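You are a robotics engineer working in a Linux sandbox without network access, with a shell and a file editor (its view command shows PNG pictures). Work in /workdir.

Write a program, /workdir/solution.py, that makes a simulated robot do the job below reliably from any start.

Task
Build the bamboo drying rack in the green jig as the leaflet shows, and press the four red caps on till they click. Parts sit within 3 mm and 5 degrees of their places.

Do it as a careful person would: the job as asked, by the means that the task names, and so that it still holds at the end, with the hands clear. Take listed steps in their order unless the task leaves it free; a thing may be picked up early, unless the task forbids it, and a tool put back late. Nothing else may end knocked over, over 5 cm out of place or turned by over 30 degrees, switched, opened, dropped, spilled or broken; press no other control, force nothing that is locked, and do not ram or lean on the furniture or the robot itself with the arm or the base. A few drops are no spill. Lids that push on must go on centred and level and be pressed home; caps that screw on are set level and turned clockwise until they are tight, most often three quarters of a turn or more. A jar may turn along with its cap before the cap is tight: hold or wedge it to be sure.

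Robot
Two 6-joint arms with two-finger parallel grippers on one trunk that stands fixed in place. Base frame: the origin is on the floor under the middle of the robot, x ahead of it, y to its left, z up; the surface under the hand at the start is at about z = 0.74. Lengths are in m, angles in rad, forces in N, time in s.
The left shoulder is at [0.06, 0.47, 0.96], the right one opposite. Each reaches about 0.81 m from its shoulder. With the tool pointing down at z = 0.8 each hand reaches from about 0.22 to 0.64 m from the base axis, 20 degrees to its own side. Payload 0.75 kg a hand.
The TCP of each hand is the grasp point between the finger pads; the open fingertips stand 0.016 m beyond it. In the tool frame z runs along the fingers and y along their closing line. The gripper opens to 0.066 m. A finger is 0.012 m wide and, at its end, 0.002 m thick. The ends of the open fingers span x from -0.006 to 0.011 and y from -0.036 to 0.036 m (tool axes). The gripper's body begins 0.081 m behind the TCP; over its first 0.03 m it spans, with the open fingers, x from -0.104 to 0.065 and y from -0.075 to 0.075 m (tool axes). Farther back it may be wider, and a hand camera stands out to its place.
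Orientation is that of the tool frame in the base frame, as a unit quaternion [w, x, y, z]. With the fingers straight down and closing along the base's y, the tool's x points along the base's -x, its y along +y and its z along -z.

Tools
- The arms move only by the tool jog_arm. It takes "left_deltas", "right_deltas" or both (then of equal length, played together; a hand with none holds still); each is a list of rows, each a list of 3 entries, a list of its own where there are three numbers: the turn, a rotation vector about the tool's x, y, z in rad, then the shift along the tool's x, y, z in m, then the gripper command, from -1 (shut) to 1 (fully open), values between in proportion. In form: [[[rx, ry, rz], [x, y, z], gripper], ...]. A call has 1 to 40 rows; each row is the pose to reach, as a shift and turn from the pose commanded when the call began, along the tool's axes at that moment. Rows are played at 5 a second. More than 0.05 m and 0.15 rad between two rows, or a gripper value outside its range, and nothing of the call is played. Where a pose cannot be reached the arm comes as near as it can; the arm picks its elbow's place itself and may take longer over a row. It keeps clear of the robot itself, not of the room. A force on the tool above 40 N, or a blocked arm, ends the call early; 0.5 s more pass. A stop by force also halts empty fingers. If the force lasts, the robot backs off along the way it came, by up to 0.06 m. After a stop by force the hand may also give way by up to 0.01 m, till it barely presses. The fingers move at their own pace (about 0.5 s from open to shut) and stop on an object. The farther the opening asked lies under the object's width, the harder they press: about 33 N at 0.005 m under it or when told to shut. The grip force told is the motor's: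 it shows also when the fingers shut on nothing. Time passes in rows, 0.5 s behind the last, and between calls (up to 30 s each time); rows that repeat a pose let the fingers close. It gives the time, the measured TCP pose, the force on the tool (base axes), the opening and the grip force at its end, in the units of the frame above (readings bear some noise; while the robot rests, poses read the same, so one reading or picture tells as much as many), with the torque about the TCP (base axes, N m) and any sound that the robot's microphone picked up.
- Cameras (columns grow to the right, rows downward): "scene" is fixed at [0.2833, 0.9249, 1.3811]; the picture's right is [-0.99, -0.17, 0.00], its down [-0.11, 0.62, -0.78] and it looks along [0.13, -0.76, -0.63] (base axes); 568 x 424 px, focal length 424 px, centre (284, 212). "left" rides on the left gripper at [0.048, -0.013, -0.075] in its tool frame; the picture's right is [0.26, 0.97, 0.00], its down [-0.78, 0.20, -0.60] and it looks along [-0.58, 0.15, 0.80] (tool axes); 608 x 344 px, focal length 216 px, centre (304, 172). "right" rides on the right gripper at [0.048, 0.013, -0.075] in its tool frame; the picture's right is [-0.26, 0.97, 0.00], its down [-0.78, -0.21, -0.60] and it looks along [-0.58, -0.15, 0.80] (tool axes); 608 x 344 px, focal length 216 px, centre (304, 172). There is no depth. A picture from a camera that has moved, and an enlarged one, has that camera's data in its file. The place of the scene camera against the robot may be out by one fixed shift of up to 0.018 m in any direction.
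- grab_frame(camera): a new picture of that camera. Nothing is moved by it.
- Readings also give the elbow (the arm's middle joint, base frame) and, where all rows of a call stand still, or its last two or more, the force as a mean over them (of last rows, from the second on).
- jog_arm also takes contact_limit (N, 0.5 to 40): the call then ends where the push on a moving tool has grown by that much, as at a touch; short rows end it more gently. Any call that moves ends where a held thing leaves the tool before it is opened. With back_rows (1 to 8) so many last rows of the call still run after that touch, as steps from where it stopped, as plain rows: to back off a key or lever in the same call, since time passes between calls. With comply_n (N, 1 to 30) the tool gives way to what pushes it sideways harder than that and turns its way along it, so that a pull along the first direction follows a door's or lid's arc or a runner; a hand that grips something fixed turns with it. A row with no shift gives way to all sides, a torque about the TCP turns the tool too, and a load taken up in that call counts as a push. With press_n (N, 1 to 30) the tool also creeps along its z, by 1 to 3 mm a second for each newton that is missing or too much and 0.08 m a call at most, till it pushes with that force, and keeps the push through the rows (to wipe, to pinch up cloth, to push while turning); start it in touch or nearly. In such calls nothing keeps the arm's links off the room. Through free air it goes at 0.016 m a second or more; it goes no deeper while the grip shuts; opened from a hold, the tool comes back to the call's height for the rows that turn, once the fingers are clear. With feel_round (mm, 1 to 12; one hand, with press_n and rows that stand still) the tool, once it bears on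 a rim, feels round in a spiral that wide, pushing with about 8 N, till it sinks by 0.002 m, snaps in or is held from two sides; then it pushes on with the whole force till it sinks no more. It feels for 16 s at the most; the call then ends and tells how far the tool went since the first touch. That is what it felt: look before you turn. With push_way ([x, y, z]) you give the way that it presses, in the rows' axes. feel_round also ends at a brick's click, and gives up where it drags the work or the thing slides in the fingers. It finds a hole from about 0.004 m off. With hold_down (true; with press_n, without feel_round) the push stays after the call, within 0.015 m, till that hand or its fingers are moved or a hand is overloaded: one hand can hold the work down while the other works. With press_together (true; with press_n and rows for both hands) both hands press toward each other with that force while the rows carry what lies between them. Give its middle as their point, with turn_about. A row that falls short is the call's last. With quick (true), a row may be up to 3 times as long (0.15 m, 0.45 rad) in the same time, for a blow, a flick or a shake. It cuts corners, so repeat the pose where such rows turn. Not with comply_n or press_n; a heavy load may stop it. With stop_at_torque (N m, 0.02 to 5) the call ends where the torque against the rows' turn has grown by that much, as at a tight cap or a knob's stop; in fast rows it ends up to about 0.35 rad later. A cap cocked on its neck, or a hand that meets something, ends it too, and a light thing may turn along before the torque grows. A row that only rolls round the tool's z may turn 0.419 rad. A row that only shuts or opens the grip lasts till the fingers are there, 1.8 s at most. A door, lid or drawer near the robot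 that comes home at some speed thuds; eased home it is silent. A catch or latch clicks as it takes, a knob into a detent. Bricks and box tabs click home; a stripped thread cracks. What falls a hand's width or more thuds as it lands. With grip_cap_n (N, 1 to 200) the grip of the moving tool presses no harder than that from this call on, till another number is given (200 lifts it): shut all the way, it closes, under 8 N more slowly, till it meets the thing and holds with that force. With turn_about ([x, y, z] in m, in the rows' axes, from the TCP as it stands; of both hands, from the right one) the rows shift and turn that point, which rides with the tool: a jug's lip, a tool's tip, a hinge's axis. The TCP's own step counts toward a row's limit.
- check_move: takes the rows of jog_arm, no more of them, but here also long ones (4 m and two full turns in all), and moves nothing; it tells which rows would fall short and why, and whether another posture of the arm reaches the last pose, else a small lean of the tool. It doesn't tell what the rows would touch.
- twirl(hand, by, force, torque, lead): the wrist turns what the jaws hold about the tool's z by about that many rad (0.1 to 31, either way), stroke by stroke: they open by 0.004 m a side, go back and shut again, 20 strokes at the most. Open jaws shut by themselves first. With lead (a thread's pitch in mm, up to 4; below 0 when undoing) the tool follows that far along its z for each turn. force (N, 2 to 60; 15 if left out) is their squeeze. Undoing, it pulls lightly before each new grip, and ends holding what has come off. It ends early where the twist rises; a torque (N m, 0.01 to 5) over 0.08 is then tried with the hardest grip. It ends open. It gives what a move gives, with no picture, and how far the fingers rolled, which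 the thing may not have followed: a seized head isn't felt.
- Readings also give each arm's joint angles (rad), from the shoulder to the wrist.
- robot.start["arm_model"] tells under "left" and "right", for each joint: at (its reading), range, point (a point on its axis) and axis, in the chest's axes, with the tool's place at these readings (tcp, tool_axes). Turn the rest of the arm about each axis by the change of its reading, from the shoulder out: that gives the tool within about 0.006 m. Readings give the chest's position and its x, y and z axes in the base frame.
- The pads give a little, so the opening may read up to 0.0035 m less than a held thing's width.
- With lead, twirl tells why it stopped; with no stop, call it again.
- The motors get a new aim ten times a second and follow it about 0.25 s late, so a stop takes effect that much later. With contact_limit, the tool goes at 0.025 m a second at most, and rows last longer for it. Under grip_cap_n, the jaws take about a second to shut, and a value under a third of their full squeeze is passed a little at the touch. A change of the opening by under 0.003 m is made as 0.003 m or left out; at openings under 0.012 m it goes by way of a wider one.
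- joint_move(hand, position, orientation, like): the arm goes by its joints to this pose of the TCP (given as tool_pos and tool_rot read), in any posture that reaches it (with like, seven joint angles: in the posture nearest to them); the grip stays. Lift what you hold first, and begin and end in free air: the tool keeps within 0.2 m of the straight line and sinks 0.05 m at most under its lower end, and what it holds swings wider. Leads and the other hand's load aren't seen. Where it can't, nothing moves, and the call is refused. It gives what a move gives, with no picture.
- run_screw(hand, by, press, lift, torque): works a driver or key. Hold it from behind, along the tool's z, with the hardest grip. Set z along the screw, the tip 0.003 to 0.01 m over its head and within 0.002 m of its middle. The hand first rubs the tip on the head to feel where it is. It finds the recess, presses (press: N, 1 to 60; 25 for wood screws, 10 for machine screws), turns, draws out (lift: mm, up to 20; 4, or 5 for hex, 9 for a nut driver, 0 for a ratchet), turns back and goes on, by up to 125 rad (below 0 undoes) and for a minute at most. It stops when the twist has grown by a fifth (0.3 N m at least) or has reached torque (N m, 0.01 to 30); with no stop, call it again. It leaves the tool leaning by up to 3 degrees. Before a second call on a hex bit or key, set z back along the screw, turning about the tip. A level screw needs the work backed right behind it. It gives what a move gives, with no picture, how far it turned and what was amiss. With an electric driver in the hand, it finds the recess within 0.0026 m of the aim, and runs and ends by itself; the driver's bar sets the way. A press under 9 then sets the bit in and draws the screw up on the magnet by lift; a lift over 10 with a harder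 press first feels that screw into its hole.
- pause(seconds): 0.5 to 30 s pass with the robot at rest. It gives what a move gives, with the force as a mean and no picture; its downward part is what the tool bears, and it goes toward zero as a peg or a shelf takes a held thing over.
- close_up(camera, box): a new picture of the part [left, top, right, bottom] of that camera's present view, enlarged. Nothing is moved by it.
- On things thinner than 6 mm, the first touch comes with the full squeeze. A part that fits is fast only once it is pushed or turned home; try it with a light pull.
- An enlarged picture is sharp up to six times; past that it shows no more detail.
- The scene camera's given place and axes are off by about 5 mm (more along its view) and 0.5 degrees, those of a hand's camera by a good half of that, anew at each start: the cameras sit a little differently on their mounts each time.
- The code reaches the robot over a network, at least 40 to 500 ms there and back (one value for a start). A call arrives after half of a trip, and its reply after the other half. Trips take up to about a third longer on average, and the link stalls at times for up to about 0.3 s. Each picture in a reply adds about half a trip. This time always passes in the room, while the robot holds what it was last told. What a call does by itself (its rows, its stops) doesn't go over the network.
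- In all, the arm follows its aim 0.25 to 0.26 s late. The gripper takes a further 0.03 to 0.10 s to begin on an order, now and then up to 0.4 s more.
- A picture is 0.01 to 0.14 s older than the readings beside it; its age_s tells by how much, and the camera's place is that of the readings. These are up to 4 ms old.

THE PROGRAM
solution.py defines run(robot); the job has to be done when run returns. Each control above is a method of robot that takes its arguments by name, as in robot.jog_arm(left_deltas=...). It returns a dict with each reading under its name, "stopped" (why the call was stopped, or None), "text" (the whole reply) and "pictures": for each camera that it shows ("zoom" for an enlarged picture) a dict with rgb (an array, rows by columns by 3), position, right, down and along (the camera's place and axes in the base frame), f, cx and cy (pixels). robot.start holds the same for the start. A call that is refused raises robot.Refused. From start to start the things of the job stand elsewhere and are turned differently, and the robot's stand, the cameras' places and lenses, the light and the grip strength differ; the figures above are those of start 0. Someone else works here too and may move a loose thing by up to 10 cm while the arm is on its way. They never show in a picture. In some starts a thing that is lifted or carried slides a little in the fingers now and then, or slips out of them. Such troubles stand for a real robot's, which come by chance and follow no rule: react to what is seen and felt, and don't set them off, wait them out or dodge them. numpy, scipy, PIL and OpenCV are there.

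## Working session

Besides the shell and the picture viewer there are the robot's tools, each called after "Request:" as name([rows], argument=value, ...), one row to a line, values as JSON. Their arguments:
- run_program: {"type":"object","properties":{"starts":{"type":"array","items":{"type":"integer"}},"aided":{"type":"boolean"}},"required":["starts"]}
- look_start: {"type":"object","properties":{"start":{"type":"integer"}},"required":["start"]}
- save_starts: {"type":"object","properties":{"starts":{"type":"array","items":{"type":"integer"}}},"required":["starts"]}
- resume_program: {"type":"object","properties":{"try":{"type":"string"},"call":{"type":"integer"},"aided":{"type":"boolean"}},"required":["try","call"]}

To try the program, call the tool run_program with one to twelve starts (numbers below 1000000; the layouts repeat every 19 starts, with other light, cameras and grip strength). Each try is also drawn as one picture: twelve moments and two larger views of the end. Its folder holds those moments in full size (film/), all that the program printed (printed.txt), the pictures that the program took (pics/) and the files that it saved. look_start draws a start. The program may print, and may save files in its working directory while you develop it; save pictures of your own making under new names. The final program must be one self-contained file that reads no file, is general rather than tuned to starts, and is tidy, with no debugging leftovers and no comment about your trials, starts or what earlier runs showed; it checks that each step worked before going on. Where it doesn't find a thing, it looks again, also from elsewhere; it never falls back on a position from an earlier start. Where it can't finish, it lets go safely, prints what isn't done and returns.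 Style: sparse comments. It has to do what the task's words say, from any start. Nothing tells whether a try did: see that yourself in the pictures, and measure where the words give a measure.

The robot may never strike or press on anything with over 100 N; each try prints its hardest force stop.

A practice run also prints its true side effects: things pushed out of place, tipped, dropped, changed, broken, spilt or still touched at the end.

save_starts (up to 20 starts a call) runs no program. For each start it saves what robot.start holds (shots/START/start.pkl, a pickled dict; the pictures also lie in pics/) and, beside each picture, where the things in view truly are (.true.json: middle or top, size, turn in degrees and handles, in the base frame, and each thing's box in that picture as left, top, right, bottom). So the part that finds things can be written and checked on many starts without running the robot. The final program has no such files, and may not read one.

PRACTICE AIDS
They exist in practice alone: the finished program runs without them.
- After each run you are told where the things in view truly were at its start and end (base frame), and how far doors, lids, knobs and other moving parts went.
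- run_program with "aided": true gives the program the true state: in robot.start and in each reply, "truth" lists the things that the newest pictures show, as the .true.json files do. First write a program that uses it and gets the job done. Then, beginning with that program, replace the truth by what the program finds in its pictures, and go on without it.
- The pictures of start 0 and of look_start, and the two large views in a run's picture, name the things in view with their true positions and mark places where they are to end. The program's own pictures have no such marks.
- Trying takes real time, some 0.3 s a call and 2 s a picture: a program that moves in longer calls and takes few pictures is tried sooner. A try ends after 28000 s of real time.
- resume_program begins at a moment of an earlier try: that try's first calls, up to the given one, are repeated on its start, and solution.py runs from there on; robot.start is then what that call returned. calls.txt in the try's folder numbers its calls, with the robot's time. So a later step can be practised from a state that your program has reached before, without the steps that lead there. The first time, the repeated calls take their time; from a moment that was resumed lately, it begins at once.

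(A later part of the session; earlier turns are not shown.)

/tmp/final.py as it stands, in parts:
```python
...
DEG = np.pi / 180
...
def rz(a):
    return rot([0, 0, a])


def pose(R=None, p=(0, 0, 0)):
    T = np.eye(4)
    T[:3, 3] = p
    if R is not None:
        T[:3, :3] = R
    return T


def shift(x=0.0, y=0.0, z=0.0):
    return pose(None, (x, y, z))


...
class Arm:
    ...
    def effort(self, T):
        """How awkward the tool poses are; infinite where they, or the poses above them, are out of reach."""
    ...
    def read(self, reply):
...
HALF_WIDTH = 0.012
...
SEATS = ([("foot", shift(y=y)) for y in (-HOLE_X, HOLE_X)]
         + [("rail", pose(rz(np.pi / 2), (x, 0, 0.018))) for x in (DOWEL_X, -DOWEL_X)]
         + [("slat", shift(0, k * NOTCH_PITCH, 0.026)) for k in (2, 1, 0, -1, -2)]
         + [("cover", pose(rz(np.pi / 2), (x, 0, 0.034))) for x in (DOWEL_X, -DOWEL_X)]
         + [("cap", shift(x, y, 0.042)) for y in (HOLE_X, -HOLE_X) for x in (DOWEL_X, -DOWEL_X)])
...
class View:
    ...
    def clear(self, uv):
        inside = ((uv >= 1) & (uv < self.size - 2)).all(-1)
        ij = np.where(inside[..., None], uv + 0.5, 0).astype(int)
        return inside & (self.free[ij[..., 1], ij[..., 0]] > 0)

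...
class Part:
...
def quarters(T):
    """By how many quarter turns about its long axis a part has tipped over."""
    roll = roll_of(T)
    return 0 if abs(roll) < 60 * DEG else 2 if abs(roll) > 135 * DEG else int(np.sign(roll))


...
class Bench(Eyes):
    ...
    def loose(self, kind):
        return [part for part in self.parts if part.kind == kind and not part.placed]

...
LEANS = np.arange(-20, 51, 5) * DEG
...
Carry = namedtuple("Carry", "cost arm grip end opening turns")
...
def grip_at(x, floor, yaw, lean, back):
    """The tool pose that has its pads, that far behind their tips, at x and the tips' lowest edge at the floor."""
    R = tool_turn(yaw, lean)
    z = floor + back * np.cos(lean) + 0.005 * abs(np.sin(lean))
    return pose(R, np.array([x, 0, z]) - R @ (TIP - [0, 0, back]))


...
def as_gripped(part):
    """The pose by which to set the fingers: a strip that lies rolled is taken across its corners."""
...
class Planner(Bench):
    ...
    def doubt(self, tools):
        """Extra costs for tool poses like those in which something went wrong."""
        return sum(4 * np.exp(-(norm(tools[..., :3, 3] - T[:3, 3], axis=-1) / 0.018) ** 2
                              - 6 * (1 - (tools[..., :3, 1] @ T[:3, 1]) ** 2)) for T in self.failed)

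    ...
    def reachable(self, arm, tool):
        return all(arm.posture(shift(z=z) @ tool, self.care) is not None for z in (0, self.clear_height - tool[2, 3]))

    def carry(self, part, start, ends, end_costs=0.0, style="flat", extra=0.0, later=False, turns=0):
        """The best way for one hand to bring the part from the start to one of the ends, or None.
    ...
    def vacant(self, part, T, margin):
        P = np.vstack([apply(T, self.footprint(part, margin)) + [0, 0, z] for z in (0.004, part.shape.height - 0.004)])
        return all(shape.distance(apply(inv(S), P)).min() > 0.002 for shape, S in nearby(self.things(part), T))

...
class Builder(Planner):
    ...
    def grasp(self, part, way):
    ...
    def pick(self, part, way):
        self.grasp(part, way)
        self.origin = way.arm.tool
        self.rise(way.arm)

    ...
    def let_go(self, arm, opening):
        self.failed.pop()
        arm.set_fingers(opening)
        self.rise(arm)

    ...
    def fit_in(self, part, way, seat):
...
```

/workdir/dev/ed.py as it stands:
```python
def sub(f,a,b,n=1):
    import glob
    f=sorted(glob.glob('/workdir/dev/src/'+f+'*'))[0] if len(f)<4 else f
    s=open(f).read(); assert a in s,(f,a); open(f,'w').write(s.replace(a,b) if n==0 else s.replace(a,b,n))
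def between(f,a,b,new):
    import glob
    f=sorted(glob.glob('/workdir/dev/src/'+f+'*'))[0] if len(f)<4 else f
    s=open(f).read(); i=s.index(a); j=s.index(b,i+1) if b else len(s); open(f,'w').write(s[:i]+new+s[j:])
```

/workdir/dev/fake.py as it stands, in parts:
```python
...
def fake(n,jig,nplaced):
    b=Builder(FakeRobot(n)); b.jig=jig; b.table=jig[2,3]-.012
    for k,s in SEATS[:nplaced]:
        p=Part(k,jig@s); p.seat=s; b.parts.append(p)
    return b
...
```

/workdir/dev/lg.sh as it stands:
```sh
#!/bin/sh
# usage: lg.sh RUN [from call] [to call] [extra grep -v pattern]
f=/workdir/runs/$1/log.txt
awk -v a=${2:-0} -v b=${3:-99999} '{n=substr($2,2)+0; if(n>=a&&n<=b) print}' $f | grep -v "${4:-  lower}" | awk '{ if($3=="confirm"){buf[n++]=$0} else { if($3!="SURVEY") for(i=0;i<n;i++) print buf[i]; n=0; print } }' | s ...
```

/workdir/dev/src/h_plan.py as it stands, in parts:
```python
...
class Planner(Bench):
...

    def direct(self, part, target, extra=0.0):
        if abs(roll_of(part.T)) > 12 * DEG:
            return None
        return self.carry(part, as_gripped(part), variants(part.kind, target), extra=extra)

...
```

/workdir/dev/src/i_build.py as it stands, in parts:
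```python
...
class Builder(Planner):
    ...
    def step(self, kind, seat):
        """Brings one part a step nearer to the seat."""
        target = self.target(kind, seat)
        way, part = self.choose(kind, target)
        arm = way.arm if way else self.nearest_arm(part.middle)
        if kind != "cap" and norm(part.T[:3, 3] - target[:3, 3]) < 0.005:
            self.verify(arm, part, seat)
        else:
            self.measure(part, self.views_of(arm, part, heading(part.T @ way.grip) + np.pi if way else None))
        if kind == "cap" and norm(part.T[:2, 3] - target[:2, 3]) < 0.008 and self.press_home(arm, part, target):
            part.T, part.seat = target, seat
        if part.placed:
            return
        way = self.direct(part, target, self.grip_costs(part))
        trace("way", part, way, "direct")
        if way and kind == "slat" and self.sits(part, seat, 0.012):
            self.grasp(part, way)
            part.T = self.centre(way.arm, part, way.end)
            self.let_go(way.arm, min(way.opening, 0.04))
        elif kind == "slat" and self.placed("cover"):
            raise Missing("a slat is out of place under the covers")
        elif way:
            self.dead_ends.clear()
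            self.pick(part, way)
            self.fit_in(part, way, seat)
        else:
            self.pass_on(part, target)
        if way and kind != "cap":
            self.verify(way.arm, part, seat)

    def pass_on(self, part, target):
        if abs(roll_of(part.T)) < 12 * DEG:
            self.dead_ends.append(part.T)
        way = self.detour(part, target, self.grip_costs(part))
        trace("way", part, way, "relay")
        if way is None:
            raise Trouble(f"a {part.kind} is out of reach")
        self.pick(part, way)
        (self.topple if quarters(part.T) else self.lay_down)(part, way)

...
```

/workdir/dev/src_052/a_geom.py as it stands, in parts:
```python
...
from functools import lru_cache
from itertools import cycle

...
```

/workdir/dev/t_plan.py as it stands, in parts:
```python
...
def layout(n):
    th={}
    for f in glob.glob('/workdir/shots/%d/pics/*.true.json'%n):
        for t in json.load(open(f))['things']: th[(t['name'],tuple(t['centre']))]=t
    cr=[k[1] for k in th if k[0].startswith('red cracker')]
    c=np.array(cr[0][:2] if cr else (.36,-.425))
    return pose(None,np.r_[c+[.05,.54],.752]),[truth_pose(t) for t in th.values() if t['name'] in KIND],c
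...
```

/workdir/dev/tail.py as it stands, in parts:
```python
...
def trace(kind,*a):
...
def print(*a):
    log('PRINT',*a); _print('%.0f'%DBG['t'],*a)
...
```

View /workdir/runs/053_start151/film.png

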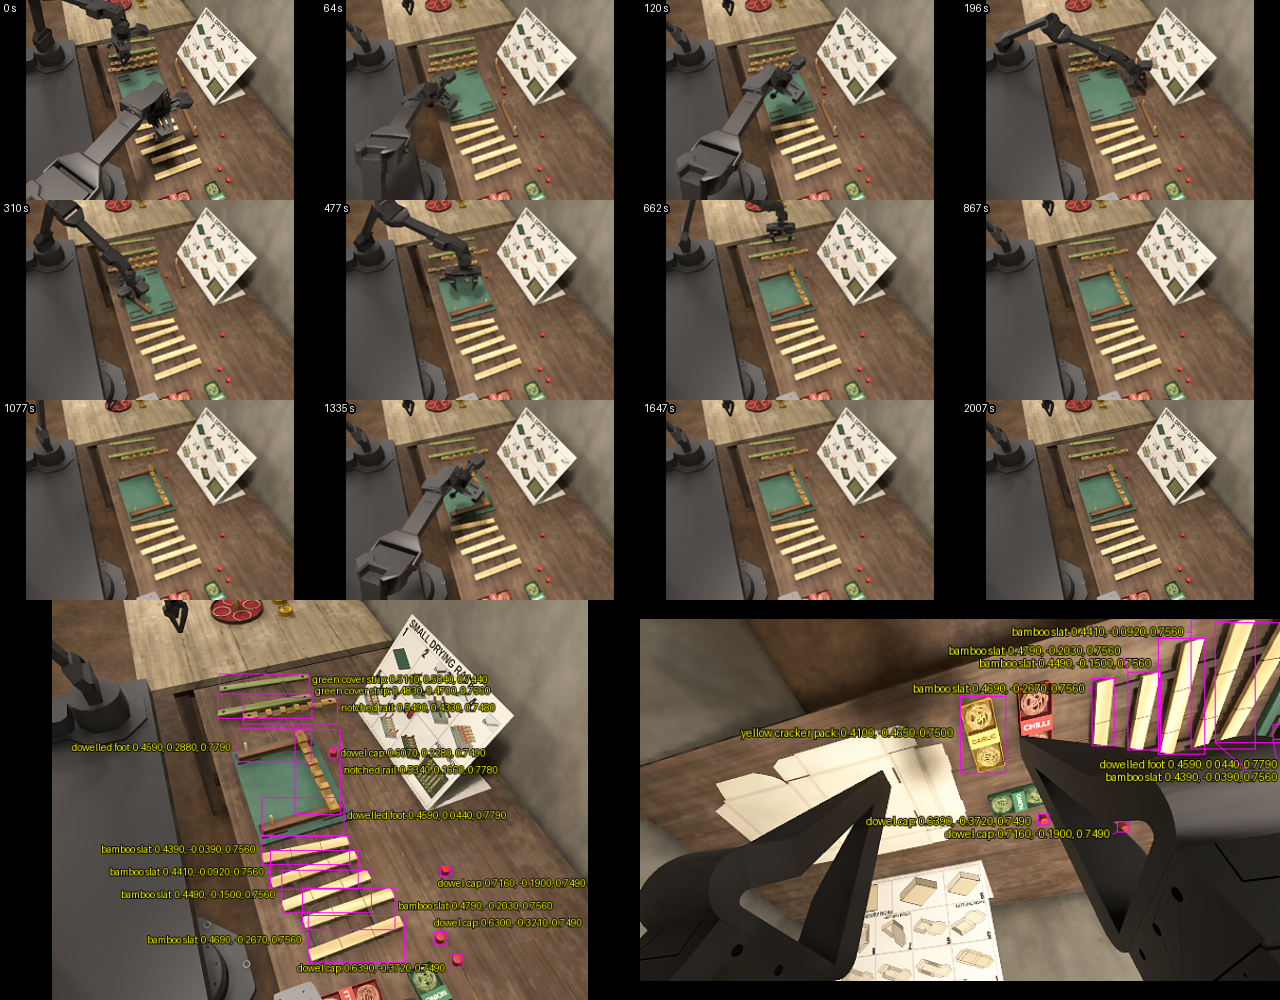

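```bash
cd /workdir; python - <<'E'
exec(open('dev/ed.py').read())
sub('h_','''    def direct(self, part, target, extra=0.0):''','''    def way_out(self, part):
        """For a strip that lies hemmed in: a shallow grip set off to one side, which draws it there as it shuts."""
        T, shape, things, ways = as_gripped(part), part.shape, self.things(part), []
        if part.kind in ("foot", "cap") or quarters(part.T) or self.carry(part, T, T[None]):
            return None
        along = np.minimum([0.021, 0.063, 0.105, 0.128], shape.length / 2 - 0.012)
        G = [grip_at(x, shape.height - 0.007, yaw, lean, 0.004)
             for x in np.r_[along, -along] for yaw in (0, np.pi) for lean in LEANS[::2]]
        for opening, gap, side in product((0.06, 0.046), (0.004, 0.002), (-1, 1)):
            step = shift(y=side * (opening / 2 - HALF_WIDTH - gap))
            end = T @ step
            if not self.vacant(part, end, 0) or not self.carry(part, end, end[None]):
                continue
            for arm, grip in product(self.arms.values(), G):
                cost = arm.effort(end @ grip) + self.doubt(end @ grip) + 10 * abs(grip[0, 3]) + 2 * (1 + grip[2, 2])
                room = self.room(end @ grip, opening, things) if np.isfinite(cost) else 0
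                if room > 0 and self.reachable(arm, end @ grip):
                    ways.append(Carry(cost - 1000 * min(room, gap), arm, step @ grip, end, opening, 0))
        return min(ways, key=lambda way: way.cost, default=None)

    def direct(self, part, target, extra=0.0):''')
sub('a_','from itertools import cycle','from itertools import cycle, product')
sub('i_','''        elif way:
            self.dead_ends.clear()
            self.pick(part, way)
            self.fit_in(part, way, seat)
        else:
''','''        elif way:
            self.dead_ends.clear()
            self.pick(part, way)
            self.fit_in(part, way, seat)
        elif not self.draw_aside(part):
''')
sub('i_','''    def pass_on(self, part, target):''','''    def draw_aside(self, part):
        way = self.way_out(part)
        trace("way", part, way, "aside")
        if way:
            self.grasp(part, way)
            part.T = way.end
            self.let_go(way.arm, way.opening)
        return way is not None

    def pass_on(self, part, target):''')
E
cat dev/fake.py | head -30; cat > /tmp/x.py <<'E'
import sys; sys.argv=['x','0']
exec(open('/workdir/dev/t_plan.py').read())
jig,parts,cr=layout(18); b=fake(18,jig,0); b.parts=[Part(k,T) for k,T in parts]
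r=b.loose('rail'); r.sort(key=lambda p:p.T[1,3]); r[0].T=jig@SEATS[2][1]; r[0].seat=1
r[1].T=pose(rz(-4*DEG),(.549,.433,.74)); t=time.time()
w=b.way_out(r[1]); print(w.cost,w.arm.hand,w.grip[:3,3],np.arccos(-w.grip[2,2])/DEG,w.end[:3,3],w.opening,time.time()-t)
E
python /tmp/x.py; dev/lg.sh 053_start104 690 1010 | grep -vE "confirm|hollow" | cut -c1-130 | head -90
```

```text
exec(open('/workdir/dev/show.py').read().split("if __name__")[0])
np.set_printoptions(precision=1,suppress=True,linewidth=200)
class FakeRobot:
    def __init__(s,n): s.start=pickle.load(open('/workdir/shots/%d/start.pkl'%(n%19),'rb'))
def fake(n,jig,nplaced):
    b=Builder(FakeRobot(n)); b.jig=jig; b.table=jig[2,3]-.012
    for k,s in SEATS[:nplaced]:
        p=Part(k,jig@s); p.seat=s; b.parts.append(p)
    return b
def where(T): return '%s yaw %.1f roll %.1f pitch %.1f'%(T[:3,3]*1e3,heading(T)/DEG,roll_of(T)/DEG,np.arcsin(T[2,0])/DEG)
-2.841313750308079 left [ 0.1 -0.   0. ] 19.999999999999993 [0.5 0.4 0.7] 0.046 1.8383989334106445
#699 pregrasp fit 433 [0.7 -0. 0.6] mm [-0.2 0.1 -0.1] deg share 0.97 shown 0.07 colour 0.62
#700 picked slat gap 22.9
#704 in_hand fit 434 [0.2 -0. 0.4] mm [0.1 0.2 -0.3] deg share 0.90 n 74
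#704 try 1 fit 435 [0.2 -0. 0.4] mm [0.1 0.3 -0.3] deg share 0.89 n 73
#706 in_hand fit 436 [0.2 -0.1 0.4] mm [0. 0.3 -0.3] deg share 0.94 n 82
#706 anchor [-0.7 0.7 -2. ] mm [-0.1 0. 0. ] deg
#714 PECK slat stirred left -6.8
#715 in_hand fit 438 [0.1 -0.1 0.4] mm [-0.2 1.8 -0.5] deg share 0.95 n 82
#715 PECK slat high end left -6.2
#716 PECK slat in left 1.0
#721 seated slat [-0.6 0.9 7.3] yaw -0.6 roll -0.2 pitch -0.9 lag -6.5
#728 VERIFY slat False [5.1 -0.6 0.1] yaw 179.9 roll -2.1 pitch 0.1
#733 WAY direct slat [416.4 34.5 778.1] yaw -179.9 roll 0.5 pitch 0.0 left cost 0.8 lean 15 at [0.2 -0. 18.5] open 0.038 -> [411.2
#735 pregrasp fit 450 [-0.4 0.5 0.6] mm [-0.4 -0.2 0. ] deg share 0.98 shown 0.03 colour 0.62
#744 pregrasp fit 451 [-0.5 -0.2 0.5] mm [-0.2 -0.1 0.1] deg share 0.98 shown 0.03 colour 0.60
#745 picked slat gap 23.1
#759 VERIFY slat True [0.2 -0.4 0.1] yaw -179.9 roll 0.0 pitch -0.0
#767 VERIFY slat True [0.5 2. 0.4] yaw -0.1 roll 0.0 pitch 0.0
#767 VERIFY slat True [0.6 1.3 0.4] yaw 0.0 roll 0.0 pitch -0.0
#767 VERIFY slat True [0.3 1.3 0.3] yaw -0.3 roll 0.0 pitch 0.0
#767 VERIFY slat True [-0.7 1.1 0.4] yaw 179.9 roll -0.0 pitch -0.0
#767 VERIFY slat True [0.4 1.4 0. ] yaw 179.9 roll 0.0 pitch -0.0
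#771 WAY direct cover [435.3 489. 750.8] yaw 4.0 roll -0.1 pitch -0.1 left cost 0.2 lean 5 at [-19.1 0. 17.6] open 0.044 -> [485.2
#773 pregrasp fit 490 [0.1 -0.1 -0.1] mm [0.3 0.1 0.1] deg share 0.99 shown 0.00 colour 0.99
#783 pregrasp fit 491 [0.2 0. -0.3] mm [0.1 0. 0. ] deg share 0.99 shown 0.00 colour 0.98
#784 picked cover gap 22.9
#788 in_hand fit 492 [1. 0.1 0. ] mm [-0.2 -0.2 -0.3] deg share 0.97 n 99
#790 in_hand fit 493 [0.8 0.1 -1.5] mm [-0.2 1.4 -0.3] deg share 0.98 n 84
#790 anchor [-0.7 0.2 0.5] mm [0. -0. -0.1] deg
#795 PECK cover stirred left -2.0
#796 PECK cover stirred left -5.1
#797 in_hand fit 495 [0.9 -0.2 0.1] mm [0.1 -1.1 -0.4] deg share 0.95 n 95
#797 PECK cover high end left 0.5
#798 PECK cover stirred left -10.5
#799 in_hand fit 496 [0.6 0.5 -1. ] mm [-0.2 -0.2 0.4] deg share 0.76 n 67
#799 try 1 fit 497 [0.7 0.5 -1.3] mm [-0.1 -0.3 0.3] deg share 0.74 n 65
#799 try 10 fit 498 [-2.6 0.5 -1.7] mm [-0.3 -0.9 0.2] deg share 0.64 n 56
#799 try 10 fit 499 [-2.6 0.5 -1.7] mm [-0.3 -0.9 0.2] deg share 0.63 n 56
#799 try 10 fit 500 [1.2 -0.1 0.5] mm [0.1 -3.3 -0.6] deg share 0.95 n 83
#799 PECK cover high end left -7.2
#802 PECK cover in left 6.4
#803 seated cover [-1.2 -1. 8.7] yaw -0.4 roll 0.0 pitch 1.1 lag 0.8
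#810 VERIFY cover False [0.8 2.9 9.6] yaw 178.5 roll 0.8 pitch 3.7
#814 WAY direct cover [482.5 119.5 797.2] yaw -91.4 roll 0.0 pitch 4.5 left cost 0.2 lean 5 at [-19.1 0. 17.6] open 0.044 -> [485.
#816 pregrasp fit 511 [-0.1 -0.7 0. ] mm [-0.1 -0. 0. ] deg share 0.98 shown 0.00 colour 0.98
#827 pregrasp fit 512 [0.1 0.1 0.2] mm [0.1 -0.1 0. ] deg share 0.99 shown 0.00 colour 0.98
#828 picked cover gap 23.1
#832 in_hand fit 513 [-0.1 0. -0.2] mm [-0.2 -0.1 -0.4] deg share 0.98 n 99
#834 in_hand fit 514 [-0.1 0.1 -0.2] mm [-0.3 -0. -0.4] deg share 0.97 n 72
#834 anchor [-0.6 -0.9 0.1] mm [0. -0. -0.2] deg
#841 PECK cover stirred left -4.6
#842 in_hand fit 516 [-0.1 -0.2 1.2] mm [0.1 -2.3 -0.3] deg share 0.89 n 96
#842 try 1 fit 517 [0.1 0.1 0.7] mm [-0.1 -2.7 -0.4] deg share 0.95 n 98
#842 PECK cover high end left 1.2
#843 PECK cover stirred left -7.4
#844 in_hand fit 518 [-0.4 0.6 -0.5] mm [-0.2 -0.7 0.3] deg share 0.79 n 82
#844 try 1 fit 519 [-0.3 0.6 -0.7] mm [-0.1 -0.8 0.3] deg share 0.79 n 81
#844 PECK cover high end left -7.0
#849 PECK cover in left 7.3
#850 seated cover [-0.4 0.5 9.3] yaw -0.0 roll 0.4 pitch -0.0 lag -8.6
#857 VERIFY cover False [0.3 1.5 10.7] yaw 179.1 roll 0.3 pitch 4.1
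#861 WAY direct cover [484. 117.7 797.3] yaw -90.9 roll 0.0 pitch 4.6 left cost 0.2 lean 5 at [-19.1 0. 17.6] open 0.044 -> [485.2
#863 pregrasp fit 529 [-0.1 -0.5 0.2] mm [0. 0.1 0. ] deg share 0.99 shown 0.00 colour 0.97
#873 pregrasp fit 530 [0.4 -0. 0.1] mm [-0. 0. 0.1] deg share 0.98 shown 0.00 colour 0.98
#874 picked cover gap 23.1
#878 in_hand fit 531 [-0.4 -0.1 -0.4] mm [-0.1 -0. -0.8] deg share 0.97 n 97
#880 in_hand fit 532 [-0.4 -0. -0.3] mm [-0.1 0. -0.8] deg share 0.99 n 71
#880 anchor [-0.7 -1.2 0.1] mm [0. -0. -0.2] deg
#889 PECK cover stirred left 0.4
#890 PECK cover stirred left 0.4
#891 PECK cover stirred left 0.4
#892 PECK cover stirred left 0.5
#893 PECK cover stirred left 0.1
#894 PECK cover stirred left -8.0
#895 in_hand fit 534 [-0.7 0.5 0.2] mm [-0.3 -1.2 0.1] deg share 0.79 n 78
#895 try 1 fit 535 [-0.6 0.6 -0.3] mm [-0.1 -1.5 0. ] deg share 0.79 n 78
#895 PECK cover high end left -6.9
#900 PECK cover in left 6.8
#901 seated cover [-0.5 2.4 8.9] yaw 0.4 roll 0.2 pitch 0.3 lag -6.3
#908 VERIFY cover False [0.7 0.4 11.7] yaw 179.4 roll -0.0 pitch 4.5
#912 WAY direct cover [485.7 117.6 797.2] yaw -90.2 roll 0.0 pitch 4.6 left cost 0.2 lean 5 at [-19.1 0. 17.6] open 0.044 -> [485.
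#914 pregrasp fit 542 [-0. -0.8 -0.4] mm [0. 0.2 -0. ] deg share 0.98 shown 0.00 colour 0.98
#924 pregrasp fit 543 [0.1 -0. -0.3] mm [0. 0.1 -0. ] deg share 0.97 shown 0.00 colour 0.98
#925 picked cover gap 23.1
#929 in_hand fit 544 [-0.6 -0. -0.2] mm [0.1 -0. -0.5] deg share 0.98 n 99
#931 in_hand fit 545 [-0.6 0. -0.2] mm [-0. 0. -0.5] deg share 0.98 n 100
#931 anchor [-0. -2. 0.3] mm [0. 0. -0.1] deg
#939 PECK cover stirred left 0.4
#940 PECK cover stirred left 0.4
#941 PECK cover stirred left 0.3
```

```bash
cd /workdir && wc -l dev/src/* && cat dev/build.sh && cat dev/ev.sh
```

```text
   105 dev/src/a_geom.py
   240 dev/src/b_arm.py
   168 dev/src/c_shapes.py
    44 dev/src/d_colour.py
   304 dev/src/e_vision.py
   231 dev/src/e_world.py
   183 dev/src/f_calib.py
   178 dev/src/g_bench.py
   271 dev/src/h_plan.py
   589 dev/src/i_build.py
  2313 total
#!/bin/sh
cd /workdir && cat dev/src/*.py dev/tail.py > solution.py && sed -i "s/^LIMIT=2500/LIMIT=${1:-2500}/" solution.py && python -m py_compile solution.py
#!/bin/sh
# unusual events of runs
for r in "$@"; do echo "== $r"; /workdir/dev/lg.sh $r 0 9000 | grep -E "PRINT|VERIFY .* False|LOOSE (10|5)|TEXT stopped|SURVEY|press .*gap 0.0 $" | sed "s/SURVEY {.*'foot': \(.\), 'rail': \(.\), 'slat': \(.\), 'cover': \(.\), 'cap': \(.\)}/SURVEY \1\2\3\4\5/; s/the commanded.*//; s/ roll.*pitch.*//; s/ mm .* deg//" | cut -c1-100 | awk '{printf "%s | ", $0} END{print ""}'
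awk '/ anchor /{a++} /PECK .* stirred/{n++} /PECK .* in left/{printf "%s%d ", substr($4,1,2), n; n=0} END{print ""}' /workdir/runs/$r/log.txt; done
```

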